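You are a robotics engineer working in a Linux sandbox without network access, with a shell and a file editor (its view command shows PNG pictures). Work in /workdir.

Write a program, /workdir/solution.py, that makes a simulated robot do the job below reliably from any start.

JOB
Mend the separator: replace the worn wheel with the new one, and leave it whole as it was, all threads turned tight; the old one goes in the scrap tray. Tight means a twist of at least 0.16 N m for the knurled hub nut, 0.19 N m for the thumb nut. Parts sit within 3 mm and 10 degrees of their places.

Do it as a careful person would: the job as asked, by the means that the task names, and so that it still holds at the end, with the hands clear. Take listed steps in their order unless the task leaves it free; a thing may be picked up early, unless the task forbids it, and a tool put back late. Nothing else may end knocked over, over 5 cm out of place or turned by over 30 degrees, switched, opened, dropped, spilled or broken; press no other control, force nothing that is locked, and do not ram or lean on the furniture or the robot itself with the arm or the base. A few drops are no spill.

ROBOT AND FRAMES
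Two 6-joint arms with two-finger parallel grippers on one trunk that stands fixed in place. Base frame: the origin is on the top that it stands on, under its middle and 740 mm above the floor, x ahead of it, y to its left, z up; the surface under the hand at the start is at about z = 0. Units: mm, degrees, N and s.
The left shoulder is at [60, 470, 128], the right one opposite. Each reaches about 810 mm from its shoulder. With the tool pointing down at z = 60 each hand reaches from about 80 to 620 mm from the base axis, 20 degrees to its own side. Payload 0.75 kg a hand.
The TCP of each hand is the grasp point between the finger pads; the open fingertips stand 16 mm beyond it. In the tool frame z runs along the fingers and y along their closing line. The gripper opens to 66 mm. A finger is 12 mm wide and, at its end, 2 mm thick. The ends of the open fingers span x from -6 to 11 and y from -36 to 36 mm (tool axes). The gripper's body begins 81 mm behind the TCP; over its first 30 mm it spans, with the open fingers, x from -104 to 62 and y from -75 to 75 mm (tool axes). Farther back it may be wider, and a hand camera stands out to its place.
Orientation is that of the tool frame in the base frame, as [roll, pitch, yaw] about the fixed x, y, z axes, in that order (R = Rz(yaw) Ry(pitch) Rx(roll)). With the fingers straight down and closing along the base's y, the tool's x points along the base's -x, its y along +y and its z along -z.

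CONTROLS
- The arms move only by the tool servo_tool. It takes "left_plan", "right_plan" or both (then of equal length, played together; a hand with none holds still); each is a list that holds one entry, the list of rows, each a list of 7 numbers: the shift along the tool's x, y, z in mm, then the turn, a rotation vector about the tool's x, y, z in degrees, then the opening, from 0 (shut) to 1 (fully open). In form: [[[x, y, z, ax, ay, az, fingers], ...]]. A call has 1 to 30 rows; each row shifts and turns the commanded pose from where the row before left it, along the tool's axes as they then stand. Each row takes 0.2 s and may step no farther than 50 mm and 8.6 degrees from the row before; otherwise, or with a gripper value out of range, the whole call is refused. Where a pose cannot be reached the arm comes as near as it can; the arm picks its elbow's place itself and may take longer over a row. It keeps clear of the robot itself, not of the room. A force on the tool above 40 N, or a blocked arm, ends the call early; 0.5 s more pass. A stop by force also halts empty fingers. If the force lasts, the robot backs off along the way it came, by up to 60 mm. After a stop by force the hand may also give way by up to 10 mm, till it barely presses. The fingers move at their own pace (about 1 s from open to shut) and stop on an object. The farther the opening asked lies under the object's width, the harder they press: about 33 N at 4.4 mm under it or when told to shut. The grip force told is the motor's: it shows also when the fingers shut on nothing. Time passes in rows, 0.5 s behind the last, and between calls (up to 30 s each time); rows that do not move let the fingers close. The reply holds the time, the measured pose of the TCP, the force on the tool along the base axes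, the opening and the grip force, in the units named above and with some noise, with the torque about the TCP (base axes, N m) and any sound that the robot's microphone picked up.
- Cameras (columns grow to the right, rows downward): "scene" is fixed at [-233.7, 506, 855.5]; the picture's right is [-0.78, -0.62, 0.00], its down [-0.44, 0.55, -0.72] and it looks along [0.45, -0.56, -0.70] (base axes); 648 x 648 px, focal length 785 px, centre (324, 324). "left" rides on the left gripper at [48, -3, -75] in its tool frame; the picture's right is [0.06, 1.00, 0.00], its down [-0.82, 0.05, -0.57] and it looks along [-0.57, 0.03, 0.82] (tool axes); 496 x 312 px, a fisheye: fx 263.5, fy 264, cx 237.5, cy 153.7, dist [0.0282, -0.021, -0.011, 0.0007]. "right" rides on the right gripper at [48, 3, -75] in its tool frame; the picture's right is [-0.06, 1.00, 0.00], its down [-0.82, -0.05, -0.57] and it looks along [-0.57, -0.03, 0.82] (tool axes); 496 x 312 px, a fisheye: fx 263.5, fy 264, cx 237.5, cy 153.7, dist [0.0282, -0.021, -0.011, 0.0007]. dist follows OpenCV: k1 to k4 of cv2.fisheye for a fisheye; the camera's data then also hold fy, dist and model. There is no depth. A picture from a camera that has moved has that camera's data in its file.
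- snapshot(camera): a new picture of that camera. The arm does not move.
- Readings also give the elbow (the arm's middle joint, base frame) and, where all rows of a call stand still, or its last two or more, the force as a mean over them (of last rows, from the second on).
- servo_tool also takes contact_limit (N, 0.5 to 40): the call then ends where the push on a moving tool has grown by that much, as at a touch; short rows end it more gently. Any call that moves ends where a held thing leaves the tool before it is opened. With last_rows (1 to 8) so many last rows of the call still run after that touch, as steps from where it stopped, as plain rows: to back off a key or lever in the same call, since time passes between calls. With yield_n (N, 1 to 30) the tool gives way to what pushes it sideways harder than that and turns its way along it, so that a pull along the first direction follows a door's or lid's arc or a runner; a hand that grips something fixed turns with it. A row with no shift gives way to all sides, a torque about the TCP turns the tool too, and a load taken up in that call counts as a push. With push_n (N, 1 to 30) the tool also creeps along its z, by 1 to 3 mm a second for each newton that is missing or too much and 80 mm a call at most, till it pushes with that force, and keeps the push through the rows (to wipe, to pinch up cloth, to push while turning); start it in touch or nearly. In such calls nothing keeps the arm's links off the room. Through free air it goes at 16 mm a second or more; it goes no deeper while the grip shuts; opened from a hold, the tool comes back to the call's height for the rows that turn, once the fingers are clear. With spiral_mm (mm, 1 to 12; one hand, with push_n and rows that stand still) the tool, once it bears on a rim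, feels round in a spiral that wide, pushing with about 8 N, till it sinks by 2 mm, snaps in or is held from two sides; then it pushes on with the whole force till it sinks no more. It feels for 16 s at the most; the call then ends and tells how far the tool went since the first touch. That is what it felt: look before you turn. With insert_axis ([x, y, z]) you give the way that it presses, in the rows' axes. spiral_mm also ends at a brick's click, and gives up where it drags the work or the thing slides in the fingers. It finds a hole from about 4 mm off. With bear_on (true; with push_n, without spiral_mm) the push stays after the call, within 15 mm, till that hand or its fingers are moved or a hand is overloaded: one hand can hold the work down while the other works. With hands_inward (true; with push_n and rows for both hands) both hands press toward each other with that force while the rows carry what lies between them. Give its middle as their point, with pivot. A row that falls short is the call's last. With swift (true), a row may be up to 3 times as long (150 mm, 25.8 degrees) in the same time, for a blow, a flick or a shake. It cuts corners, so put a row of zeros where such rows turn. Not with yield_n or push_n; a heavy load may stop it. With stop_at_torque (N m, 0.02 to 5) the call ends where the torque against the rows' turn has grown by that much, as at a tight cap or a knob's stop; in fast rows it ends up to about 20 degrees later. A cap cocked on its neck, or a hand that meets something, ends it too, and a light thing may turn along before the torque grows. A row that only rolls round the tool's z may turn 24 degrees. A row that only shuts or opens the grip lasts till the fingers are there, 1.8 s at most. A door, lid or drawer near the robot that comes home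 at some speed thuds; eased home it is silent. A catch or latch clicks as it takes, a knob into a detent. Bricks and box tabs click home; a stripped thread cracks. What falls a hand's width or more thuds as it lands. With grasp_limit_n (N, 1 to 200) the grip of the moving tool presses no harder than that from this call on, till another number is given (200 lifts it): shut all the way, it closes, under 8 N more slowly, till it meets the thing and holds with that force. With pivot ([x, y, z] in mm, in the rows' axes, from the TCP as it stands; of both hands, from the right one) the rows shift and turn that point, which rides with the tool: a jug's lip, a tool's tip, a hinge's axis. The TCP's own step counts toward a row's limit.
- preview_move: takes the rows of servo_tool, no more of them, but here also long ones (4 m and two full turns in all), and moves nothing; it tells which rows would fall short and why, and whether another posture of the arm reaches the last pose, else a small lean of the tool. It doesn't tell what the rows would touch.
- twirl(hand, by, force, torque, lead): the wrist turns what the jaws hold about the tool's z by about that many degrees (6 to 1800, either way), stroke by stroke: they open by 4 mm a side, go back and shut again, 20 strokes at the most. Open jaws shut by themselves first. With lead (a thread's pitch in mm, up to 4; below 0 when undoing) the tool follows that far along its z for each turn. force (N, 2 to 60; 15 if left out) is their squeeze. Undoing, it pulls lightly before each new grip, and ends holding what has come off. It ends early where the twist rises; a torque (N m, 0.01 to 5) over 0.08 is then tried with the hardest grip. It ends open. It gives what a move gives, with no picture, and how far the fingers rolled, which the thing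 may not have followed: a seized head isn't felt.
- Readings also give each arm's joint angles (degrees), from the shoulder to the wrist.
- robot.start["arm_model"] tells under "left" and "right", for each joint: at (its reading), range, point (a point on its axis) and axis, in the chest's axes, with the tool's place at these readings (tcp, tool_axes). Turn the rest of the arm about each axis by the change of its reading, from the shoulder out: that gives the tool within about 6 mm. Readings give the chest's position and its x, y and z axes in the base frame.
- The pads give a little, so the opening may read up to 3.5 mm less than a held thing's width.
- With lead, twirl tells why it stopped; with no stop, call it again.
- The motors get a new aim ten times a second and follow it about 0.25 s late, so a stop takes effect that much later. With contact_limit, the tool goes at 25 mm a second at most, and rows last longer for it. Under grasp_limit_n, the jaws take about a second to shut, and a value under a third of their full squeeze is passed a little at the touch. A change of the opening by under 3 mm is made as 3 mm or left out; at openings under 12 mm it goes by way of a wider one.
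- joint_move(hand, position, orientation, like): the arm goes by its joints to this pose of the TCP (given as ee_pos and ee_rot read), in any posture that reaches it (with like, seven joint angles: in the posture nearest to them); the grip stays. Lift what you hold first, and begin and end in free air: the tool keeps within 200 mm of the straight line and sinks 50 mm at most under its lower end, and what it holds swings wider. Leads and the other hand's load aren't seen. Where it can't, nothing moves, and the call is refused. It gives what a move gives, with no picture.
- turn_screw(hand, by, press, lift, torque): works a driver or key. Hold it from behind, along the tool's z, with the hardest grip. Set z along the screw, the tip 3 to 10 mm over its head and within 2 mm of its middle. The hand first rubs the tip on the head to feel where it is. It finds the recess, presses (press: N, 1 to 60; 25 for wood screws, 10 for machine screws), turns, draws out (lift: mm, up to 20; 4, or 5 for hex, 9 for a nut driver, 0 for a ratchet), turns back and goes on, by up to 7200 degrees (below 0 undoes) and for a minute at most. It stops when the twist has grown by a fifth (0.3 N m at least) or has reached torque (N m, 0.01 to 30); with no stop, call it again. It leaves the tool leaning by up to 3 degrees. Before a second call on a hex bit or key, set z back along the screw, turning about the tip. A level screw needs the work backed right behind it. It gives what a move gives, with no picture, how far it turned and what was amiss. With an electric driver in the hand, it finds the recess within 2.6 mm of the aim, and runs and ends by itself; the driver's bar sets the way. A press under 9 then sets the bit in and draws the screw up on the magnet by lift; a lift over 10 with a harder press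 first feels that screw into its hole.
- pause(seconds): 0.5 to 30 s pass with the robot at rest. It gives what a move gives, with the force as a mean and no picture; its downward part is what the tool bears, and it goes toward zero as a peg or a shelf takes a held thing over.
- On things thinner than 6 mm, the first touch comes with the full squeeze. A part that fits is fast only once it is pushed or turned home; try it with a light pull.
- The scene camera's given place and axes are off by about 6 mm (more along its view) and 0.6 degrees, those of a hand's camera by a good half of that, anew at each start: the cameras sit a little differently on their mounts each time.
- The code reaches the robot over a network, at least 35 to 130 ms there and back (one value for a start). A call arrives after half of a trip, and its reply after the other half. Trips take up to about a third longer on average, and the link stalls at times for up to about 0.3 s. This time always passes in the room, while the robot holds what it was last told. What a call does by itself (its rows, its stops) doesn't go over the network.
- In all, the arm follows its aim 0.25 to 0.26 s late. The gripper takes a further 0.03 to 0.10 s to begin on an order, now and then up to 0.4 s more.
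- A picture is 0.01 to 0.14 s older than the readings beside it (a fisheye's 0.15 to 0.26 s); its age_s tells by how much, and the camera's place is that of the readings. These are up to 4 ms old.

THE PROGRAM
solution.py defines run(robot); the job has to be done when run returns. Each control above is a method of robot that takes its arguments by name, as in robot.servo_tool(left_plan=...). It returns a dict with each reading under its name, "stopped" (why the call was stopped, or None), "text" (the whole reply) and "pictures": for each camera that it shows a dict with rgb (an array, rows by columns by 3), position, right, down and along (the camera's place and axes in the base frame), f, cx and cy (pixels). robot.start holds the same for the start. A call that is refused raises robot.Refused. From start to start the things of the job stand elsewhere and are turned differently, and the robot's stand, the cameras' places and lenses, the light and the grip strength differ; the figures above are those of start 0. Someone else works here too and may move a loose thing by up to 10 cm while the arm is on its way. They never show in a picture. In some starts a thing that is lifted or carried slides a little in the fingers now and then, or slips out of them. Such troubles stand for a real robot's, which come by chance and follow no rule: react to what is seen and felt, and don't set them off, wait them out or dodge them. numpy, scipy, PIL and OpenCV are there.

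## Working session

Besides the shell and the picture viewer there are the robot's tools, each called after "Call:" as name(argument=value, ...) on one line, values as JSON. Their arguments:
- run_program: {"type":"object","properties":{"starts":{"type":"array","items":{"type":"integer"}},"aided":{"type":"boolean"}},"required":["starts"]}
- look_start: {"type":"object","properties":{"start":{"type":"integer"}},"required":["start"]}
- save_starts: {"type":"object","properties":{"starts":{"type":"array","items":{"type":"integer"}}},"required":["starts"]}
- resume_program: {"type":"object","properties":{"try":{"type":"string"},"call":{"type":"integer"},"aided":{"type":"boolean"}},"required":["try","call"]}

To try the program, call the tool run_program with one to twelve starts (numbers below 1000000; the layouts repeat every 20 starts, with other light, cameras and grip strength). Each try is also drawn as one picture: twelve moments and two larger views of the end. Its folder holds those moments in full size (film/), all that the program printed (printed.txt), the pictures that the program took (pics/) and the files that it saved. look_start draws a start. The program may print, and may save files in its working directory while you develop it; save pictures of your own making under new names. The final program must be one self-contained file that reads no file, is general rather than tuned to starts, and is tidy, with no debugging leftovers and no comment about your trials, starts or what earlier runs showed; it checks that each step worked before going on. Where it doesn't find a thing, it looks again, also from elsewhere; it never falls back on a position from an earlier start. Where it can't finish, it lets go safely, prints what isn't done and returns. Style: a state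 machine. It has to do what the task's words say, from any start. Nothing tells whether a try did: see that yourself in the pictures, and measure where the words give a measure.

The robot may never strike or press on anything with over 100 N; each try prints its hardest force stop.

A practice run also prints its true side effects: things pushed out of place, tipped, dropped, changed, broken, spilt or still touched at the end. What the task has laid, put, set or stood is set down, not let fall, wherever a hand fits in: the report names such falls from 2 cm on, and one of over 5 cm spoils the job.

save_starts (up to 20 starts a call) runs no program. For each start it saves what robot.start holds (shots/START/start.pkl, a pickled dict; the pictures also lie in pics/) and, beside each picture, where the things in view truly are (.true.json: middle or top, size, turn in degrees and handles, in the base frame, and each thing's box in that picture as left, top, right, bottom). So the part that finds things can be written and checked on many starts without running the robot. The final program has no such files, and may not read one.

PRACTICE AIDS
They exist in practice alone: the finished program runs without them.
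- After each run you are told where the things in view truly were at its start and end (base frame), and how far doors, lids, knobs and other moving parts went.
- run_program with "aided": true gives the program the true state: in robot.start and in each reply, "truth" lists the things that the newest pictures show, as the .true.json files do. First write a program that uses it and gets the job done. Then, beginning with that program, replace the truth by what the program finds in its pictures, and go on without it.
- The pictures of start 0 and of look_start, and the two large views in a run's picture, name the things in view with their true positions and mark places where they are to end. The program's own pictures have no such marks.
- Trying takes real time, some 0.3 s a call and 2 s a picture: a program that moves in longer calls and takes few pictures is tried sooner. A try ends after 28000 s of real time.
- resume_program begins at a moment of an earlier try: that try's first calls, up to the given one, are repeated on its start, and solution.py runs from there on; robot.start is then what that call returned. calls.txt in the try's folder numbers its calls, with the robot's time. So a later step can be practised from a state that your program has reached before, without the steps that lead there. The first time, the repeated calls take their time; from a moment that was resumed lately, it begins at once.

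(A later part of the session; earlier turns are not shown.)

```bash
cd /workdir && cat src/a_head.py src/b_geom.py src/c_shape.py src/d_parts.py
```

```text
"""Mend the screw separator: take it apart, change the wheel, and build it up again.

The hand cameras do all the measuring. Edge models of the separator, of its parts and of the
robot's own fingers are fitted to their pictures; the same fits calibrate each arm's joints and
camera mount. Units are mm, degrees, N and s; a pose is a 4 x 4 matrix.
"""
from collections import Counter
from dataclasses import dataclass
from functools import cached_property, partial
from itertools import chain, islice, product

import cv2
import numpy as np
from scipy.spatial.transform import Rotation


# ---------------------------------------------------------------------------------- geometry

def rot(turn):
    """Rotation matrix of a rotation vector."""
    return cv2.Rodrigues(np.radians(np.asarray(turn, float)))[0]


def rotvec(matrix):
    return Rotation.from_matrix(matrix[:3, :3]).as_rotvec(degrees=True)


def pose(place=(0, 0, 0), turn=(0, 0, 0)):
    matrix = np.eye(4)
    matrix[:3, :3] = rot(turn)
    matrix[:3, 3] = place
    return matrix


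def upright(place, yaw=0.0):
    return pose(place, (0, 0, yaw))


def hand_down(place, yaw=0.0, tilt=(0, 0, 0)):
    """Tool pose with the fingers down; at yaw 0 its camera looks ahead of the robot."""
    return upright(place, yaw) @ np.diag([-1.0, 1.0, -1.0, 1.0]) @ pose(turn=tilt)


def inverse(matrix):
    out = np.eye(4)
    out[:3, :3] = matrix[:3, :3].T
    out[:3, 3] = -matrix[:3, :3].T @ matrix[:3, 3]
    return out


def carry(matrix, points):
    return np.asarray(points, float) @ matrix[:3, :3].T + matrix[:3, 3]


def shifted(matrix, shift=(0, 0, 0), turn=(0, 0, 0)):
    """The pose moved along, and turned in place about, the axes of the frame it is given in."""
    out = matrix.copy()
    out[:3, :3] = rot(turn) @ matrix[:3, :3]
    out[:3, 3] += shift
    return out


def difference(to, start):
    """Shift and turn that lead from one pose to another, for `shifted`."""
    return np.r_[to[:3, 3] - start[:3, 3], rotvec(to[:3, :3] @ start[:3, :3].T)]


def wrap(angle, period=360.0):
    return (angle + period / 2) % period - period / 2


def yaw_of(matrix):
    """Turn about the vertical, of an upright thing or of a hand that points down."""
    return float(np.degrees(np.arctan2(-matrix[0, 1], matrix[1, 1])))


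def lean_of(matrix):
    return float(np.degrees(np.arccos(np.clip(matrix[2, 2], -1, 1))))


def tilt_of(tool):
    """The `tilt` that `hand_down` takes to give this pose."""
    return rotvec(inverse(hand_down((0, 0, 0), yaw_of(tool))) @ tool)


def norm(vector):
    return np.linalg.norm(vector, axis=-1)


def unit(vector):
    return vector / (norm(vector)[..., None] + 1e-12)


class Lens:
    """Pinhole or fisheye projection; `error` is focal length in percent and centre in pixels."""

    def __init__(self, data, error=(0.0, 0.0, 0.0)):
        self.focal = np.array([data["f"], data.get("fy", data["f"])]) * (1 + error[0] / 100)
        self.centre = np.array([data["cx"] + error[1], data["cy"] + error[2]])
        self.bend = data["dist"] if data.get("model") == "fisheye" else None

    def _stretch(self, angle):
        square, k = angle * angle, self.bend
        return 1 + square * (k[0] + square * (k[1] + square * (k[2] + square * k[3])))

    def project(self, points):
        if self.bend is None:
            return points[..., :2] / np.maximum(points[..., 2:], 1.0) * self.focal + self.centre
        radius = np.hypot(points[..., 0], points[..., 1]) + 1e-9
        angle = np.minimum(np.arctan2(radius, points[..., 2]), 1.4)
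        scale = angle * self._stretch(angle) / radius
        return points[..., :2] * scale[..., None] * self.focal + self.centre

    def rays(self, pixels):
        flat = (np.asarray(pixels, float) - self.centre) / self.focal
        if self.bend is None:
            return unit(np.concatenate([flat, np.ones_like(flat[..., :1])], -1))
        radius = norm(flat) + 1e-9
        angle = radius
        for _ in range(6):
            angle = radius / self._stretch(angle)
        side = flat * (np.sin(angle) / radius)[..., None]
        return np.concatenate([side, np.cos(angle)[..., None]], -1)


# ------------------------------------------------------------------------------- edge models

GREY, RED, WARM, COLD = range(4)            # picture channels in which an edge is sought
ANY, FAR, NEAR = 0, -1, 1                   # on which side an edge counts, for an eye above it
BRIGHT, DARK, BLACK, EITHER = (GREY, 1), (GREY, -1), (RED, -1), (GREY, 0)
AMBER, BLUE, DULL = (WARM, 1), (COLD, 1), (WARM, -1)


class Shape:
    """A rigid thing: points on its edges, and solids that hide what lies behind them.

    An edge's `look` is a channel and whether its inner side is higher (1) or lower (-1) in it.
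    """

    def __init__(self):
        self.edges = np.zeros((0, 13))      # point, tangent, outward, channel, sign, side, weight
        self.walls = []                     # upright cylinders, whose outline depends on the eye
        self.drums = []
        self.boxes = []

    @staticmethod
    def _rows(points, tangents, outward, look, side, weight):
        rows = np.empty((len(points), 13))
        rows[:, 0:3], rows[:, 3:6], rows[:, 6:9] = points, tangents, outward
        rows[:, 9:] = (*look, side, weight)
        return rows

    @classmethod
    def _straight(cls, start, end, outward, look, side, weight, step):
        start, end = np.array(start, float), np.array(end, float)
        count = max(2, int(norm(end - start) / step))
        points = start + np.outer((np.arange(count) + 1) / (count + 1), end - start)
        return cls._rows(points, unit(end - start), outward, look, side, weight)

    def line(self, start, end, outward, look, side=ANY, weight=1.0, step=4.0):
        rows = self._straight(start, end, outward, look, side, weight, step)
        self.edges = np.vstack([self.edges, rows])
        return self

    def rim(self, radius, z, look, side=ANY, at=(0, 0), weight=1.0):
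        count = int(np.clip(3 * radius + 6, 12, 64))
        angle = (np.arange(count) + 0.5) * 2 * np.pi / count
        outward = np.stack([np.cos(angle), np.sin(angle), 0 * angle], 1)
        rows = self._rows(np.r_[at, z] + radius * outward, np.cross((0, 0, 1), outward), outward,
                          look, side, weight)
        self.edges = np.vstack([self.edges, rows])
        return self

    def frame(self, half_x, half_y, z, look, side=ANY, weight=1.0, corner=0.0):
        for s in (1, -1):
            x, y, cut = s * half_x, s * half_y, s * corner
            self.line((x, cut - y, z), (x, y - cut, z), (s, 0, 0), look, side, weight)
            self.line((cut - x, y, z), (x - cut, y, z), (0, s, 0), look, side, weight)
        return self

    def wall(self, radius, low, high, look, at=(0, 0), weight=1.0):
        self.walls.append((np.array(at, float), radius, low, high, look, weight))
        return self

    def drum(self, radius, low, high, at=(0, 0)):
        self.drums.append((*at, radius, low, high))
        return self

    def box(self, low, high):
        self.boxes.append((np.array(low, float), np.array(high, float)))
        return self

    def outline(self, eye):
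        """The edge points that count when the thing is seen from `eye`."""
        way = eye - self.edges[:, :3]
        facing = (way * self.edges[:, 6:9]).sum(1) * way[:, 2]
        parts = [self.edges[self.edges[:, 11] * facing >= 0]]
        for at, radius, low, high, look, weight in self.walls:
            away = eye[:2] - at
            if norm(away) > 1.6 * radius:
                for s in (1, -1):
                    angle = np.arctan2(away[1], away[0]) + s * np.arccos(radius / norm(away))
                    outward = np.array([np.cos(angle), np.sin(angle), 0])
                    foot = at + radius * outward[:2]
                    parts.append(self._straight((*foot, low), (*foot, high), outward, look, ANY,
                                                weight, 3.5))
        return np.vstack(parts)

    def hides(self, points, eye, grow=-0.4):
        """Which points lie behind this thing's solids, these grown by `grow`."""
        way = eye - points + 1e-9
        hidden = np.zeros(len(points), bool)
        for x, y, radius, low, high in self.drums:
            off = points[:, :2] - (x, y)
            a, b = (way[:, :2] ** 2).sum(1), (off * way[:, :2]).sum(1)
            root = np.sqrt(np.maximum(b * b - a * ((off ** 2).sum(1) - (radius + grow) ** 2), 0))
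            ends = (np.array([[low - grow], [high + grow]]) - points[:, 2]) / way[:, 2]
            enter = np.maximum(np.maximum((-b - root) / a, ends.min(0)), 0)
            hidden |= enter < np.minimum(np.minimum((root - b) / a, ends.max(0)), 1)
        for low, high in self.boxes:
            ends = np.stack([(low - grow - points) / way, (high + grow - points) / way])
            hidden |= np.maximum(ends.min(0).max(1), 0) < np.minimum(ends.max(0).min(1), 1)
        return hidden

    def gap(self, points):
        """The least distance from any of the points to this thing's solids."""
        gaps = [norm(np.maximum(np.maximum(low - points, points - high), 0)) for low, high in self.boxes]
        for x, y, radius, low, high in self.drums:
            aside = norm(points[:, :2] - (x, y)) - radius
            beyond = np.maximum(low - points[:, 2], points[:, 2] - high)
            gaps.append(np.hypot(np.maximum(aside, 0), np.maximum(beyond, 0)))
        return float(np.min(gaps))

    @cached_property
    def radius(self):
        return float(norm(self.corners[:, :2]).max())

    @cached_property
    def middle(self):
        return np.array([0, 0, self.corners[:, 2].max() / 2])

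    @cached_property
    def corners(self):
        """Points all round the lower and upper edges of the solids."""
        angle = np.arange(12) * np.pi / 6
        points = [np.c_[x + radius * np.cos(angle), y + radius * np.sin(angle), np.full(12, z)]
                  for x, y, radius, *heights in self.drums for z in heights]
        for low, high in self.boxes:
            counts = np.ceil((high - low) / 14).astype(int) + 1
            points.append(np.stack(np.meshgrid(*map(np.linspace, low, high, counts)), -1).reshape(-1, 3))
        return np.vstack(points)


TIP = 16.0                                  # the fingertips stand this far beyond the TCP
FULL_OPEN = 66.0
# Corners of a finger in the tool frame, with y counted outward from its gripping face.
FINGER_TIP = np.array([(-0.89, -0.1, 16.03), (6.58, -0.06, 16.06)])
FINGER_BACK = np.array([(-24.55, 6.51, -48.64), (-0.89, -0.1, 16.03)])
FINGER_FRONT = np.array([(7.94, -0.16, 20.91), (18.74, 24.22, -34.06)])


def finger_points(points, opening, side):
    return (points + (0, opening / 2, 0)) * (1, side, 1)


def fingers_shape(opening):
    shape = Shape()
    for s in (1, -1):
        shape.line(*finger_points(FINGER_TIP, opening, s), (0, -s, 0), DARK, step=1.2)
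        shape.line(*finger_points(FINGER_BACK, opening, s), (0, -s, 0), DARK, step=3.0)
        shape.line(*finger_points(FINGER_FRONT, opening, s), (0, s, 0), DARK, step=3.0)
    return shape


def hand_points(opening):
    """Points on the gripper's body, its camera and its fingers (tool frame)."""
    points = [(x, y, z) for x in np.linspace(-104, 62, 15) for y in np.linspace(-75, 75, 13)
              for z in (-81, -93, -105, -119) if z == -81 or x in (-104, 62) or abs(y) == 75]
    points += [(x, y, -62) for x in (36, 54, 72) for y in (-24, -8, 8, 24)]
    for up in range(0, 97, 8):
        thick = 2 + 0.44 * up
        points += [(x, s * (opening / 2 + y), TIP - up) for s in (1, -1) for y in (0, thick / 2, thick)
                   for x in (-1 - 0.3 * up, 3, 7 + 0.22 * up)]
    return np.array(points, float)


# Each thing has its origin in the middle of its underside.

POST = 52.0                                 # the guard's two posts stand this far from the spindle
STUD_TOP, SPINDLE_TOP, PIN_TOP, PLATE_TOP = 126.5, 92.5, 58.5, 50.0
PIN_ARM = 22.0                              # the drive pin stands this far toward the robot
TRAY_FLOOR = 4.0
LEAFLET_SLOPE = 64.0


def base_shape():
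    shape = Shape().box((-47.3, -72, 0), (47.3, 72, 49.6)).drum(4, 50, SPINDLE_TOP)
    shape.box((-8, -92, 0), (8, 92, 8)).box((-72, -56, 18), (-47, -44, 32)).box((29, -6, 48), (92, 6, 64))
    shape.frame(47.3, 72.05, 49.6, EITHER, FAR).frame(47.3, 72.05, 49.6, EITHER, NEAR, 0.6)
    for y in (POST, -POST):
        shape.drum(7, 50, 112, (0, y)).drum(3, 112, STUD_TOP, (0, y))
        shape.wall(6.9, 52, 110, EITHER, (0, y), 0.4)
    return shape


def guard_shape():
    shape = Shape().box((-27.7, -67.8, 0.4), (27.7, 67.8, 5.2)).drum(8.7, 14, 24.1).drum(6.5, 5, 14)
    shape.frame(27.65, 67.8, 5.2, AMBER, FAR).frame(27.65, 67.8, 0.45, AMBER, NEAR)
    return shape.rim(8.67, 24.1, BLACK, FAR).wall(8.67, 14, 24, BLACK)


def thumb_nut_shape():
    shape = Shape().drum(12.3, 4.7, 16).drum(8, 0, 5).wall(12.6, 5, 16, BLACK)
    shape.rim(12.3, 16, BLACK, FAR).rim(12.3, 4.7, BLACK, NEAR).rim(8, 0, EITHER)
    return shape.rim(3.22, 16, DARK, weight=2).rim(3.22, 0, DARK, weight=2)


def hub_nut_shape():
    shape = Shape().drum(14.2, 4, 16).drum(8, 0, 4).wall(14.7, 4, 16, EITHER, weight=0.7)
    for z, side in ((16, NEAR), (4, FAR)):
        shape.rim(14.15, z, EITHER, side).rim(14.4, z, EITHER, -side, weight=0.5)
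    return shape.rim(4.25, 16, DARK, weight=2.5).rim(5.2, 0, EITHER, weight=2).rim(8, 0, EITHER)


def collar_shape():
    shape = Shape().drum(12.3, 0, 11).wall(12.5, 0, 11, BLUE)
    for z, side in ((11, NEAR), (0, FAR)):
        shape.rim(4.6, z, (COLD, -1), weight=0.7).rim(12.5, z, EITHER, side).rim(12.5, z, BLUE, -side)
    return shape


def wheel_shape(radius, slots=False):
    shape = Shape().drum(27.7, 0, 10).drum(14.8, 10, 22).wall(radius, 0, 10, AMBER)
    shape.rim(4.5, 22, DARK, weight=1.5).rim(4.5, 0, DARK, weight=1.5).rim(15.15, 22, EITHER, weight=0.6)
    shape.rim(radius, 10, AMBER, FAR).rim(radius - 0.4, 0, AMBER, NEAR)
    shape.rim(radius, 10, EITHER, NEAR, weight=0.5).rim(radius, 0, EITHER, FAR, weight=0.5)
    if slots:
        shape.rim(2.5, 10, DARK, at=(-PIN_ARM, 0))
        for yaw in np.arange(22.5, 360, 45):
            for s in (1, -1):
                ends = carry(upright((0, 0, 10), yaw), [(23.5, s, 0), (28, s, 0)])
                shape.line(*ends, rot((0, 0, yaw)) @ (0, s, 0), DULL, weight=0.7)
    return shape


def tray_shape():
    shape = Shape().box((-50, -65, 0), (50, 65, TRAY_FLOOR))
    for s in (1, -1):
        shape.box((56 * s - 3, -74, 12), (56 * s + 3, 74, 30)).box((-59, 71 * s - 3, 12), (59, 71 * s + 3, 30))
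    return shape.frame(53.3, 68.4, 29.8, DARK, corner=8).frame(58.6, 73.6, 29.8, DARK, weight=0.6, corner=12)


def leaflet_shape():
    """The card behind the separator, laid flat, from the middle of its foot; it leans on a stand."""
    shape = Shape().box((0, -210, -100), (297, 210, 0))
    for s in (1, -1):
        shape.line((0, 210 * s, 0), (160, 210 * s, 0), (0, s, 0), BRIGHT, step=10)
    return shape.line((0, -210, 0), (0, 210, 0), (-1, 0, 0), BRIGHT, step=10)


def trunk_shape(shoulders):
    """The robot's camera pole and the feet of its arms."""
    shape = Shape().drum(51, 0, 58).drum(33, 58, 97)
    for z in range(97, 500, 30):
        shape.drum(19, z, z + 30, (-0.3 * (z - 90), 0))
    for x, y, _ in shoulders:
        shape.drum(110, 0, 15, (x, y)).drum(70, 0, 180, (x, y))
    return shape


SEATED, LOOSE, ASTRAY, HELD, SCRAPPED, LOST = "seated", "loose", "astray", "held", "scrapped", "lost"
ANY_TURN = tuple(sorted(range(-165, 181, 15), key=abs))
SIDE_TURNS = (-60, 60, -75, 75, -90, 90, -105, 105, -120)       # fingers clear of both posts


@dataclass(eq=False)
class Part:
    """A loose thing, and what is known of its whereabouts."""

    name: str
    shape: Shape
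    colour: tuple                           # the least and most of its brightness and its brassiness
    seat: tuple = (0, 0, 0)                 # its place, in the separator's frame
    hold: float = 0.0                       # the TCP's height over its origin, and its width there
    width: float = 0.0
    turns: tuple = ANY_TURN                 # the hand's yaws on it, the best first
    period: float = 0.0                     # the turn after which it looks alike; 0 if it is round
    leans: tuple = (0,)                     # how far from upright it can come to rest
    pitch: float = 0.0                      # of a nut's thread, and the twist that makes it tight
    twist: float = 0.0
    marked: Shape = None                    # its shape with the marks that tell its turn
    shiny: bool = False                     # it mirrors the table, so that its edges are faint
    where: str = SEATED
    pose: np.ndarray = None
    tight: bool = False
    missed: bool = False                    # the last look before a grasp didn't show it

    @property
    def peg(self):
        return STUD_TOP if self.seat[2] > SPINDLE_TOP else SPINDLE_TOP

    @property
    def done(self):
        return self.where == SEATED and (self.tight or not self.pitch)

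    def middle(self, placed):
        return carry(placed, self.shape.middle)

    def overturned(self, placed):
        return placed @ pose(2 * self.shape.middle, (180, 0, 0))

    def grounded(self, placed, level=0.0):
        """The pose, raised or sunk till the part touches a level."""
        return shifted(placed, (0, 0, level - self.underside(placed)))

    def rests(self, lean, yaws=range(-90, 90, 8)):
        """Its poses on the table at one lean, with its middle over the origin; oblong ones at these yaws."""
        oblong = self.period == 180
        count = 1 if lean % 180 == 0 else 4 if oblong else round(20 * np.sin(np.radians(lean)))
        turned = [upright((0, 0, 0), yaw) @ pose(turn=rot((0, 0, way)) @ (0, lean, 0))
                  for yaw in (yaws if oblong else (0,)) for way in np.arange(count) * 360 / count]
        return [self.grounded(shifted(one, -self.middle(one))) for one in turned]

    def underside(self, placed):
        return carry(placed, self.shape.corners)[:, 2].min()

    def grasp(self, placed, yaw, above=0.0):
        """The tool's pose on it, upright: a nut lies near the wrist's axis, all else amid the pads."""
        tool = hand_down(placed[:3, 3] + (0, 0, self.hold + above), yaw)
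        return tool @ pose((-0.6 if self.pitch else -2.5, 0, 0))

    def closings(self, placed):
        """The lines along which the fingers can close on it: across its axis, and along that."""
        axis = placed[:3, 2]
        return [*(rot(turn * axis) @ placed[:3, 0] for turn in ANY_TURN), axis, -axis]

    def pinch(self, placed, closing, tilt):
        """A tool pose on it however it lies, closing along a line; and the width that the fingers find."""
        tool, down = np.eye(4), unit(closing[2] * closing - (0, 0, 1))
        tool[:3, :3] = np.c_[np.cross(closing, down), closing, down] @ rot((0, tilt, 0))
        across, along = tool[:3, 1] @ placed[:3, :3], tool[:3, 2] @ placed[:3, :3]
        point, width = (0, 0, self.hold - TIP + 1.5 - 1.5 * along[2]), self.width
        if self.shape.boxes and along[2] > -0.4:        # a plate whose knob is turned away
            low, high = self.shape.boxes[0]
            point = (low + high) / 2 - (0.6 * high[0] * np.round(along[0]), 0, 0)
            width = (high - low) @ np.abs(across)
        elif abs(across[2]) > 0.7:
            point, width = self.shape.middle, 2 * self.shape.middle[2]
        elif along[2] > -0.4 and self.shape.drums[0][2] > self.width / 2 + 2:
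            point, width = (0, 0, 5), 2 * self.shape.drums[0][2]
        tool[:3, 3] = carry(placed, point)
        return tool @ pose((-2.8, 0, 3 - TIP)), width
```

```bash
cd /workdir && cat src/e_vision.py
```

```text
# ------------------------------------------------------------------------------------ vision

class Picture:
    """A picture, balanced to a grey table, in the channels that the edge models use."""

    def __init__(self, data):
        self.data = {key: value for key, value in data.items() if key != "rgb"}
        rgb = data["rgb"].astype(np.float32)
        self.height, self.width = rgb.shape[:2]
        level = rgb.mean(2)
        plain = (np.ptp(rgb, axis=2) < 0.25 * level) & (level > 0.8 * np.percentile(level, 60))
        if plain.sum() > 500:
            rgb *= 130 / np.median(rgb[plain], axis=0)
        self.rgb = rgb
        warm = 300 * (rgb[..., 0] - rgb[..., 2]) / (rgb.sum(2) + 30)
        self.channels = [rgb.mean(2), rgb[..., 0].copy(), warm, -warm]
        self.blocked = np.zeros(rgb.shape[:2], np.uint8)
        self._slopes = {}

    def block_fingers(self, lens, from_tool, opening, margin=3):
        """Mark the pixels that the hand's own fingers fill."""
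        self.blocked[:] = 0
        for s in (1, -1):
            back, front = (lens.project(carry(from_tool, np.linspace(*finger_points(line, opening, s), 12)))
                           for line in (FINGER_BACK, FINGER_FRONT))
            outer = self.width * (0.5 + s)
            corners = [*back, *front, (outer, front[-1, 1] - 12), (outer, 2 * self.height),
                       back[0] + 4 * (back[0] - back[1])]
            cv2.fillPoly(self.blocked, [np.round(corners).astype(np.int32)], 1)
        self.blocked = cv2.dilate(self.blocked, np.ones((2 * margin + 1,) * 2))

    def _index(self, pixels):
        index = np.clip(np.round(pixels), 0, (self.width - 1, self.height - 1)).astype(int)
        return index[..., 1], index[..., 0]

    def shows(self, pixels, fingers=False):
        inside = ((pixels > 3) & (pixels < (self.width - 4, self.height - 4))).all(-1)
        return inside if fingers else inside & (self.blocked[self._index(pixels)] == 0)

    def at(self, image, pixels):
        return image[self._index(pixels)]

    def coloured(self, colour):
        """Where brightness and brassiness lie within these bounds; glare pales brass, and brightens it."""
        grey, warm = (cv2.GaussianBlur(self.channels[k], (0, 0), 1.5) for k in (GREY, WARM))
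        return cv2.inRange(np.dstack([grey, warm + grey / 4]), *colour).astype(np.float32) / 255

    def agreement(self, edges, pixels, normals, blur=1.4):
        """How well the picture's slope at these pixels suits the edges, from 0 to 1."""
        result = np.zeros(pixels.shape[:-1])
        for channel in np.unique(edges[:, 9]).astype(int):
            if (channel, blur) not in self._slopes:
                soft = cv2.GaussianBlur(self.channels[channel], (0, 0), blur)
                slope = np.stack(np.gradient(soft)[::-1], -1)
                self._slopes[channel, blur] = slope / (norm(slope)[..., None] + 3.5 / blur)
            mine = edges[:, 9] == channel
            fall = -(self.at(self._slopes[channel, blur], pixels[..., mine, :]) * normals[mine]).sum(-1)
            sign = edges[mine, 10]
            result[..., mine] = np.where(sign == 0, np.abs(fall), np.maximum(sign * fall, 0)) ** 2
        return result

    def find_edges(self, edges, pixels, normals, reach):
        """Offset and strength of the best edge along each normal, within `reach` pixels."""
        steps = np.arange(-reach - 1.5, reach + 1.51, 0.5)
        across = normals[:, None, ::-1] * (-1, 1)
        profile = np.zeros((len(pixels), len(steps)))
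        for channel in np.unique(edges[:, 9]).astype(int):
            mine = edges[:, 9] == channel
            path = pixels[mine, None] + steps[:, None] * normals[mine, None]
            for side in (-1, 0, 1):
                where = (path + side * across[mine]).astype(np.float32)
                profile[mine] += cv2.remap(self.channels[channel], where, None, cv2.INTER_CUBIC,
                                           borderMode=cv2.BORDER_REPLICATE) / 3
        fall = (profile[:, :-4] - profile[:, 4:]) / 2
        fall = np.where(edges[:, 10:11] == 0, np.abs(fall), fall * edges[:, 10:11])
        before, here, after, steps = fall[:, :-2], fall[:, 1:-1], fall[:, 2:], steps[3:-3]
        peak = (here >= before) & (here > after) & (here > 2.0)
        merit = peak * np.minimum(here, 25) * np.exp(-0.5 * (steps / (0.6 * reach)) ** 2)
        best = np.arange(len(merit)), merit.argmax(1)
        bend = np.minimum(before[best] - 2 * here[best] + after[best], -1e-6)
        offset = steps[best[1]] + np.clip(0.25 * (before[best] - after[best]) / bend, -0.5, 0.5)
        return offset, here[best] * peak[best]


def seen_edges(picture, lens, things):
    """Visible edge points of the first of the things, with their pixels and outward normals.

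    A thing is a shape with its pose in the camera's frame; a shape without solids is the fingers.
    """
    shape, placed = things[0]
    edges = shape.outline(inverse(placed)[:3, 3])
    points = carry(placed, edges[:, :3])
    pixels = lens.project(points)
    keep = np.ones(len(edges), bool)
    if picture is not None:
        keep = picture.shows(pixels, fingers=not shape.drums and not shape.boxes)
    for number, (other, where) in enumerate(things):
        back = inverse(where)
        keep &= ~other.hides(carry(back, points), back[:3, 3], 0.6 if number else -0.4)
    edges, pixels = edges[keep], pixels[keep]
    along, outward = (lens.project(carry(placed, edges[:, :3] + 0.2 * edges[:, k:k + 3])) - pixels
                      for k in (3, 6))
    normals = unit(along[:, ::-1] * (1, -1))
    return edges, pixels, normals * np.where((normals * outward).sum(1) < 0, -1, 1)[:, None]


def grid(*spans):
    """All combinations of (half width, step) spans, one a row."""
    axes = [np.arange(-round(half / step), round(half / step) + 1) * step for half, step in spans]
    return np.stack(np.meshgrid(*axes, indexing="ij"), -1).reshape(-1, len(spans)).astype(float)


def fit_edges(scene, mean, covariance, start, reaches):
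    """Fit the unknowns of `scene` to pictures, under a Gaussian prior.

    `scene` maps the unknowns to sights, each a picture, its lens, and things of which the first is
    measured and the rest only hide it. Gives the unknowns, their covariance, the share of the edge
    points that were found, and the number that were sought.
    """
    prior = np.linalg.inv(covariance)
    x, information = np.array(start, float), prior
    for reach in reaches:
        found, hits, count = [], 0.0, 0
        for index, (picture, lens, things) in enumerate(scene(x)):
            edges, pixels, normals = seen_edges(picture, lens, things)
            if len(edges):
                offset, strength = picture.find_edges(edges, pixels, normals, reach)
                weight = np.minimum(strength / 10, 1) * edges[:, 12]
                found.append((index, edges[:, :3], pixels + offset[:, None] * normals, normals, weight))
                hits += len(edges) * np.average((strength > 3) & (np.abs(offset) < 1.0), weights=edges[:, 12])
                count += len(edges)
        if not found:
            break

        def misfit(values):
            sights = [(lens, things[0][1]) for _, lens, things in scene(values)]
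            return np.concatenate([((sights[i][0].project(carry(sights[i][1], points)) - goal) * normals).sum(1)
                                   for i, points, goal, normals, _ in found])

        error = misfit(x)
        slope = np.stack([(misfit(x + step) - error) / 0.01 for step in 0.01 * np.eye(len(x))], 1)
        trust = np.concatenate([entry[4] for entry in found]) / (0.4 * reach) ** 2
        change = np.zeros(len(x))
        for _ in range(5):
            weight = trust / (1 + ((error + slope @ change) / (0.22 * reach)) ** 2)
            information = prior + slope.T @ (slope * weight[:, None])
            change = -np.linalg.solve(information, slope.T @ (weight * error) + prior @ (x - mean))
        x = x + change
    return x, np.linalg.inv(information), hits / max(count, 1), count


class View:
    """A picture with its lens and its camera's pose. Things are shapes with base-frame poses."""

    def __init__(self, picture, lens, camera):
        self.picture, self.lens, self.camera = picture, lens, camera
        self.to_camera = inverse(camera)

    def near(self, things):
        return [(shape, self.to_camera @ placed) for shape, placed in things]

    def scores(self, things, shifts, blur=1.4, most=400, anywhere=False):
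        """How well the first thing lies on the picture at each of these shifts, from 0 to 1."""
        things = self.near(things)
        edges, _, normals = seen_edges(None if anywhere else self.picture, self.lens, things)
        if len(edges) < 8:
            return np.zeros(len(shifts))
        edges, normals = edges[::len(edges) // most + 1], normals[::len(edges) // most + 1]
        points = carry(things[0][1], edges[:, :3]) + (shifts @ self.camera[:3, :3])[:, None]
        pixels = self.lens.project(points)
        weight = self.picture.shows(pixels, fingers=not anywhere) * edges[:, 12]
        total = (self.picture.agreement(edges, pixels, normals, blur) * weight).sum(1)
        return total / np.maximum(weight.sum(1), 0.75 * edges[:, 12].sum())

    def search(self, part, centre, reach, rests, count=3):
        """The likeliest of a part's poses, moved to within `reach` of a point, as (score, pose)."""
        shape, coloured = part.shape, self.picture.coloured(part.colour)
        grain = min(shape.radius / 14, 4.5)
        side = np.ceil(reach / max(90.0, 1.6 * shape.radius) - 0.5)
        tile, found = reach / (side + 0.5), []
        for middle in centre + grid(*[(side * tile, tile)] * 2, (0, 1)):
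            ahead = carry(self.to_camera, middle)
            if ahead[2] < 0.4 * norm(ahead) or norm(middle - centre) > reach + tile / 2:
                continue
            size = norm(ahead) / self.lens.focal[0]
            blur = max(1.4, round(0.7 * grain / size))
            shifts = grid(*[(tile / 2, 1.3 * blur * size)] * 2, (0, 1))
            pixels = self.lens.project(carry(self.to_camera, middle + part.middle(rests[0]) + shifts))
            share = self.picture.at(cv2.blur(coloured, (int(shape.radius / size) + 1,) * 2), pixels)
            shifts = shifts[self.picture.shows(pixels, fingers=True) & (share > 0.15)]
            for rest in rests if len(shifts) else ():
                scores = self.scores([(shape, shifted(rest, middle))], shifts, blur, 60, True)
                found.append((float(scores.max()), shifted(rest, middle + shifts[scores.argmax()])))
        best = []
        for score, placed in sorted(found, key=lambda entry: -entry[0]):
            apart = all(norm(placed[:3, 3] - other[:3, 3]) > shape.radius for _, other in best)
            if apart and len(best) < count:
                best.append((score, placed))
        return best

    def evidence(self, part, placed):
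        """The weight of all the edges that a part would show in this pose."""
        return seen_edges(self.picture, self.lens, self.near([(part.shape, placed)]))[0][:, 12].sum()

    def coloured(self, part, placed):
        """For points within a part that the picture shows, whether they have the part's colour."""
        inside = part.shape.middle + 0.7 * (part.shape.corners - part.shape.middle)
        pixels = self.lens.project(carry(self.to_camera @ placed, inside))
        return self.picture.at(self.picture.coloured(part.colour), pixels[self.picture.shows(pixels)])

    def crowded(self, part, placed, others):
        """The share of a part's corners that the picture shows before, or behind, other things."""
        eye = self.camera[:3, 3]
        way = carry(placed, part.shape.corners) - eye
        ends = eye + way * np.minimum(eye[2] / np.maximum(-way[:, 2:], 1), 9)
        return np.any([shape.hides(carry(inverse(where), ends), carry(inverse(where), eye), 3)
                       for shape, where in others], axis=0).mean()

    def roughness(self, centre):
        """How far the brightness strays from an even slope, along the spokes of a level ring."""
        radii, angle = np.arange(6, 12.1, 0.5), np.radians(np.arange(0, 360, 10))
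        points = centre + radii[:, None, None] * np.c_[np.cos(angle), np.sin(angle), 0 * angle]
        pixels = self.lens.project(carry(self.to_camera, points)).astype(np.float32)
        grey = cv2.remap(cv2.GaussianBlur(self.picture.channels[GREY], (0, 0), 1), pixels, None, cv2.INTER_LINEAR)
        return np.percentile(np.ptp(grey - np.vander(radii, 2) @ np.polyfit(radii, grey, 1), axis=0), 75)


def best_turn(views, shape, placed, turns):
    """The pose, turned about its own axis to lie best on the pictures."""
    poses = [placed @ upright((0, 0, 0), turn) for turn in turns]
    return max(poses, key=lambda one: sum(view.scores([(shape, one)], np.zeros((1, 3)))[0] for view in views))


def fit_pose(views, shape, guess, spread, others=(), start=(0, 0, 0), pivot=None, reaches=(6, 4, 3, 2, 2)):
    """A thing's pose in one view or several, and the share of its edges that bear it out.

    `spread` tells how far it may be shifted along, and turned about, the axes of the pose `pivot`,
    which are otherwise those of the base at the guess. Views may disagree by about a millimetre.
    """
    pivot = pose(guess[:3, 3]) if pivot is None else pivot
    local, hiding = inverse(pivot) @ guess, [view.near(others) for view in views]
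    spread = np.r_[spread, np.full(3 * len(views) - 3, 0.9)]

    def scene(x):
        placed, slacks = pivot @ pose(x[:3], x[3:6]) @ local, np.r_[0, 0, 0, x[6:]].reshape(-1, 3)
        return [(view.picture, view.lens, [(shape, view.to_camera @ shifted(placed, slack)), *rest])
                for view, slack, rest in zip(views, slacks, hiding)]

    x, _, share, count = fit_edges(scene, 0 * spread, np.diag(spread ** 2), np.r_[start, 0 * spread[3:]], reaches)
    whole = sum(len(seen_edges(None, lens, things[:1])[0]) for _, lens, things in scene(x))
    return pivot @ pose(x[:3], x[3:6]) @ local, share * min(1.0, count / (0.55 * whole + 1))
```

```bash
cd /workdir && cat src/f_arm.py
```

```text
# -------------------------------------------------------------------------------------- arms

JOINTS = [0, 1, 3, 4, 5, 6]                 # the six of the seven listed joints that move
FRICTION = np.array([0.27, 0.64, 0.4, 0.17, 0.17, 0.22])    # how far each joint trails its command
DROOP = np.array([0, 0.55, -0.1, 0, 0.2, 0])                # and how far gravity takes it beyond it
STIFFNESS = 1.3                             # the hand's push for each millimetre that it is held back
WRIST_LIMIT = 165.0
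NEAREST = {"left": 200.0, "right": 275.0}   # to the shoulder; a wall stands behind the right elbow

# An arm's calibration: its parts, and how far each may lie from nought before anything is seen.
OFFSETS, SAG, STAND = slice(0, 6), slice(6, 8), slice(8, 11)
MOUNT_SHIFT, MOUNT_TURN, LENS, SITE = slice(11, 14), slice(14, 17), slice(17, 20), slice(20, 23)
SPREAD = np.r_[1, 1.2, 1.2, 2.5, 2, 2.5, 0.4, 0.4, 1.5, 0.2, 0.2,
               3, 3, 6, 0.4, 0.4, 0.4, 0.6, 1.5, 1.5, 20, 20, 10]
SLACK = np.array([0.3, 0.3, 0.3, 0.1, 0.1, 0.1])         # what is left in any single picture


class Trouble(Exception):
    """A step can't be finished."""


def camera_pose(data):
    placed = pose(data["position"])
    axes = np.array([data["right"], data["down"], data["along"]], float).T
    placed[:3, :3] = Rotation.from_matrix(axes).as_matrix()
    return placed


class Arm:
    """One arm with its camera. Poses are true ones, as far as the calibration knows them."""

    def __init__(self, robot, side):
        self.robot, self.side = robot, side
        start = robot.start
        model = start["arm_model"][side]
        chest = np.array(start["chest position"], float)
        self.axes = unit(np.array(model["axis"], float)[JOINTS])
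        self.points = np.array(model["point"], float)[JOINTS] + chest
        self.zero = np.array(model["at"], float)[JOINTS]
        self.limits = np.array(model["range"], float)[JOINTS]
        self.tool = pose(np.array(model["tcp"]) + chest)
        self.tool[:3, :3] = Rotation.from_matrix(np.array(model["tool_axes"]).T).as_matrix()
        _, self.shoulder, elbow, _, wrist, _ = self.points
        self.upper_arm, self.forearm = norm(elbow - self.shoulder), norm(wrist - elbow)
        self.hand_length = norm(self.tool[:3, 3] - wrist)
        data = start["pictures"][side]
        self.lens_data = {key: value for key, value in data.items() if key != "rgb"}
        self.nominal_mount = inverse(self.read_pose(start)) @ camera_pose(data)
        self.values = np.zeros(len(SPREAD))
        self.covariance = np.diag(SPREAD ** 2)
        self.calibrated = False
        self.grip, self.span = 1.0, 0.0         # the opening asked for; the width last gripped
        self.load, self.offset = None, None     # the part held, and its pose in the tool's frame
        self.take(start)
        self.command = self.joints.copy()

    # kinematics

    def chain(self, joints):
        """Tool pose at these joint angles, and how it moves with each of them."""
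        placed, axes, points = np.eye(4), [], []
        for axis, point, angle in zip(self.axes, self.points, joints - self.zero):
            axes.append(placed[:3, :3] @ axis)
            points.append(placed[:3, :3] @ point + placed[:3, 3])
            link = pose(turn=axis * angle)
            link[:3, 3] = point - link[:3, :3] @ point
            placed = placed @ link
        placed = placed @ self.tool
        axes = np.array(axes)
        return placed, np.vstack([np.radians(np.cross(axes, placed[:3, 3] - points)).T, axes.T])

    def true_pose(self, joints, values=None):
        values = self.values if values is None else values
        lever = self.chain(joints)[1][2, 1:3]
        bent = joints + values[OFFSETS]
        bent[1:3] += values[SAG] * (lever + (7.5, 5.0)) / 3
        rise, roll, pitch = values[STAND]
        return pose((0, 0, rise), (roll, pitch, 0)) @ self.chain(bent)[0]

    def solve(self, target, joints):
        """Joint angles near `joints` that give a pose."""
        for _ in range(40):
            error = difference(target, self.true_pose(joints))
            if norm(error) < 0.01:
                return joints
            slope = self.chain(joints)[1]
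            step = np.linalg.solve(slope.T @ slope + 1e-3 * np.eye(6), slope.T @ error)
            joints = joints + step * min(1.0, 15 / np.abs(step).max())
        raise Trouble(f"the {self.side} hand can't reach {np.round(target[:3, 3])}")

    def bearing(self, place):
        return float(np.degrees(np.arctan2(place[1] - self.shoulder[1], place[0] - self.shoulder[0])))

    def wrist(self, placed):
        """How far the wrist is turned in a pose, counted as its yaw is."""
        return wrap(yaw_of(placed) - self.bearing(placed[:3, 3]))

    def bend(self, tool):
        """The angle between the forearm and the fingers in a pose."""
        way = carry(tool, (0, 0, -self.hand_length)) - self.shoulder
        cosine = (self.forearm ** 2 + way @ way - self.upper_arm ** 2) / (2 * self.forearm * norm(way))
        slope = np.arcsin(unit(way)[2]) - np.arccos(np.clip(cosine, -1, 1))
        return np.degrees(np.arccos(np.r_[np.cos(slope) * unit(way[:2]), np.sin(slope)] @ tool[:3, 2]))

    def within_reach(self, tool, spare=9.0):
        """The pose, moved level to the nearest place where the arm can take it up."""
        way = carry(tool, (0, 0, -self.hand_length)) - self.shoulder
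        farthest = np.sqrt(max((self.upper_arm + self.forearm - spare) ** 2 - way[2] ** 2, 300.0 ** 2))
        nearest = NEAREST[self.side]
        for reach in np.arange(np.clip(norm(way[:2]), nearest, farthest), nearest - 1, -4):
            moved = shifted(tool, np.r_[unit(way[:2]) * reach - way[:2], 0])
            if self.bend(moved) < self.limits[4, 1] - 0.6 * spare:
                break
        return moved

    def reaches(self, target, spare=17.0):
        """Whether the arm can take up a pose, with something to spare in all its joints."""
        return (norm(self.within_reach(target, spare)[:3, 3] - target[:3, 3]) < 0.1 and self.bend(target) > 25
                and abs(self.wrist(target)) < WRIST_LIMIT - 8 - 0.8 * norm(tilt_of(target)))

    # readings

    def read_pose(self, reply):
        placed = pose(reply[self.side + "_ee_pos"])
        placed[:3, :3] = Rotation.from_euler("xyz", reply[self.side + "_ee_rot"], degrees=True).as_matrix()
        return placed

    def take(self, reply):
        """Note the readings of a reply. The read pose tells the joints more finely than their own."""
        rough = np.array(reply[self.side + "_joint angles"], float)[JOINTS]
        placed, slope = self.chain(rough)
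        trust = slope.T * (100, 100, 100, 400, 400, 400)
        error = difference(self.read_pose(reply), placed)
        self.joints = rough + np.linalg.solve(trust @ slope + 100 * np.eye(6), trust @ error)
        self.opening = reply[self.side + "_opening"]
        self.force = np.array(reply[self.side + "_wrist_force"], float)
        self.moment = np.array(reply[self.side + "_moment"], float)
        self.stopped, self.text = reply["stopped"], reply["text"]

    @property
    def pose(self):
        return self.true_pose(self.joints)

    @property
    def place(self):
        return self.pose[:3, 3]

    @property
    def load_pose(self):
        return self.pose @ self.offset

    @property
    def trail(self):
        """How far the command is ahead of each joint, within what friction can hold."""
        return np.clip(self.command - self.joints, -1.15 * FRICTION, 1.15 * FRICTION)

    def mount(self, values):
        return self.nominal_mount @ pose(values[MOUNT_SHIFT], values[MOUNT_TURN])

    # motion

    def play(self, rows, pressing=False, **options):
        """Run rows with the present grip. The command is taken to stay near the joints, unless
        the hand is pressing on something."""
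        rows = [[*map(float, row), float(np.clip(self.grip, 0, 1))] for row in rows]
        for first in range(0, len(rows), 30):
            plan = {self.side + "_plan": [rows[first:first + 30]]}
            self.take(self.robot.servo_tool(**plan, **options))
            if self.stopped:
                break
        stopped = self.stopped
        if stopped or "push_n" in options or "out of reach" in self.text:
            self.command = self.joints + DROOP
        elif not pressing:
            self.command = self.joints + self.trail
        surprise = stopped and "asked" not in stopped and "spiral_mm" not in options
        if self.load and surprise:
            self.take(self.robot.pause(seconds=0.5))
        if self.load and self.opening < self.span - 5:
            part, self.load = self.load, None
            part.where, part.pose = LOST, self.load_pose
            raise Trouble(f"the {part.name} has slipped out of the fingers")
        if surprise:
            raise Trouble(stopped)

    def rows_to(self, goals, step):
        """Servo rows that lead the command through these joint angles on straight lines."""
        rows, here = [], self.chain(self.command)[0]
        for goal in goals:
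            start = here
            way = difference(self.chain(goal)[0], start)
            count = int(np.ceil(max(norm(way[:3]) / step, norm(way[3:]) / 8.3, 1e-6)))
            for share in np.arange(1, count + 1) / count:
                there = shifted(start, share * way[:3], share * way[3:])
                row = inverse(here) @ there
                rows.append([*row[:3, 3], *rotvec(row)])
                here = there
        self.command = goals[-1]
        return rows

    def lead(self, heading):
        """How far the command must be ahead for the joints to go this way."""
        sign = np.sign(heading) * (np.abs(heading) > 0.02)
        return np.where((sign == 0) | (self.trail * sign > FRICTION), self.trail, FRICTION * sign)

    def move(self, *targets, step=32.0, rest=0, **options):
        """Go through the poses on straight lines, leading each joint by its friction."""
        path, here = [self.joints], self.pose
        for target in targets:
            way = difference(target, here)
            for share in (0.25, 0.75, 1.0):
                path.append(self.solve(shifted(here, share * way[:3], share * way[3:]), path[-1]))
            here = target
        goals = [path[0] + self.lead(path[1] - path[0])]
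        goals += [path[k] + self.lead(path[k] - path[k - 1]) for k in range(3, len(path), 3)]
        self.play(self.rows_to(goals, step) + [np.zeros(6)] * rest, **options)

    def settle(self, target, within=0.7, height=1.2, tries=5):
        """Correct the pose until it lies this near the target, sideways and in height.

        The last millimetres are left to the elbow and the wrist, which stick the least.
        """
        for _ in range(tries):
            error = difference(target, self.pose)
            if norm(error[:2]) < within and abs(error[2]) < height and norm(error[3:]) < 1.6:
                return
            slope = self.chain(self.joints)[1]
            change = np.r_[0, 0, np.linalg.lstsq(slope[[0, 1, 2, 5], 2:], error[[0, 1, 2, 5]], 0.001)[0]]
            if norm(error - slope @ change) > 1.4:
                change = np.linalg.solve(slope, error)
            goal = self.joints + change + self.lead(change * (np.abs(change) > 0.06))
            self.play(self.rows_to([goal], 8) + [np.zeros(6)])

    def nudge(self, shift, step=3.0, **options):
        """Shift the command, whether or not the hand can follow."""
        slope = self.chain(self.command)[1]
        goal = self.command + np.linalg.solve(slope, np.r_[shift, 0, 0, 0])
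        self.play(self.rows_to([goal], step), pressing=True, **options)

    def relax(self, pulled=0.0):
        """Take a downward push out of the command, or an upward pull of at most so many millimetres."""
        shift = np.clip(self.force[2] / STIFFNESS, -pulled, 6)
        if abs(shift) > 1.5:
            self.nudge((0, 0, shift), step=6)

    def roll(self, turn, step=24.0, rest=0, **options):
        """Turn the wrist alone, anticlockwise as seen from above."""
        count = max(1, int(np.ceil(abs(turn) / step)))
        self.command = self.command + np.r_[0, 0, 0, 0, 0, turn * np.sign(self.axes[5, 2])]
        self.play([(0, 0, 0, 0, 0, -turn / count)] * count + [np.zeros(6)] * rest, **options)

    def lower(self, target, floor, limit=6.0):
        """Go down toward a pose till the hand meets something; a stop above `floor` is tried twice."""
        for _ in range(4):
            before = self.place[2]
            self.move(target, step=3.5, contact_limit=limit)
            if not self.stopped or self.place[2] < floor or self.place[2] > before - 1:
                return

    def push(self, force, **options):
        """Go on along the fingers till the hand bears on something with this force; then ease off.

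        Each joint's friction is taken up first, so that they all start together and the hand goes straight.
        """
        heading = np.linalg.solve(self.chain(self.joints)[1], np.r_[4 * self.pose[:3, 2], 0, 0, 0])
        self.play(self.rows_to([self.joints + self.lead(heading)], 20))
        self.play([np.zeros(6)] * (2 if options else 14), push_n=force, **options)
        if not self.stopped:                # a stop at a touch takes all strain out of the command
            self.play([(0, 0, 1.5, 0, 0, 0)] * 4, contact_limit=1.0)

    def open(self, width=FULL_OPEN, **options):
        self.load = None
        self.grip = width / FULL_OPEN
        self.play([np.zeros(6)], **options)

    def shut(self, force=200):
        self.grip = 0.0
        self.play([np.zeros(6)] * 2, grasp_limit_n=force)
        self.span = self.opening

    # seeing

    def view(self, data=None):
        picture = Picture(data or self.robot.snapshot(camera=self.side)["pictures"][self.side])
        lens, mount = Lens(self.lens_data, self.values[LENS]), self.mount(self.values)
        picture.block_fingers(lens, inverse(mount), self.opening)
        return View(picture, lens, self.pose @ mount)

    def learn(self, picture, things, start, reaches=(6, 4, 3, 2, 2)):
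        """Improve the calibration on a picture, if most of the edges sought are found in it.

        `things` maps the calibration and the tool's pose to shapes with their base-frame poses.
        """
        known = len(self.values)
        memory = {}

        def scene(x):
            key = x[:STAND.stop].tobytes()
            if key not in memory:
                memory[key] = self.true_pose(self.joints, x)
            tool = shifted(memory[key], x[known:known + 3], x[known + 3:])
            to_camera = inverse(tool @ self.mount(x))
            lens = Lens(self.lens_data, x[LENS])
            seen = [(shape, to_camera @ placed) for shape, placed in things(x, tool)]
            return [(picture, lens, seen[k:] + seen[:k]) for k in range(len(seen))]

        covariance = np.diag(np.r_[self.values * 0, SLACK] ** 2)
        covariance[:known, :known] = self.covariance
        x, covariance, share, count = fit_edges(scene, np.r_[self.values, np.zeros(6)], covariance,
                                                np.r_[start, np.zeros(6)], reaches)
        if count < 50 or share < 0.65:
            return False
        self.values = x[:known]
        self.covariance = covariance[:known, :known] + np.diag((0.004 * SPREAD * (SPREAD < 10)) ** 2)
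        return True

    def find_fingers(self, data=None):
        """Calibrate the camera's mount on the open fingers."""
        view, shape = self.view(data), fingers_shape(self.opening)
        view.picture.blocked[:] = 0
        shifts = grid((11, 1), (11, 1), (18, 2))
        scores = view.scores([(shape, self.pose)], shifts @ view.camera[:3, :3].T)
        start = self.values.copy()
        start[MOUNT_SHIFT] -= shifts[scores.argmax()]
        return self.learn(view.picture, lambda values, tool: [(shape, tool)], start, (5, 4, 3, 2, 2))
```

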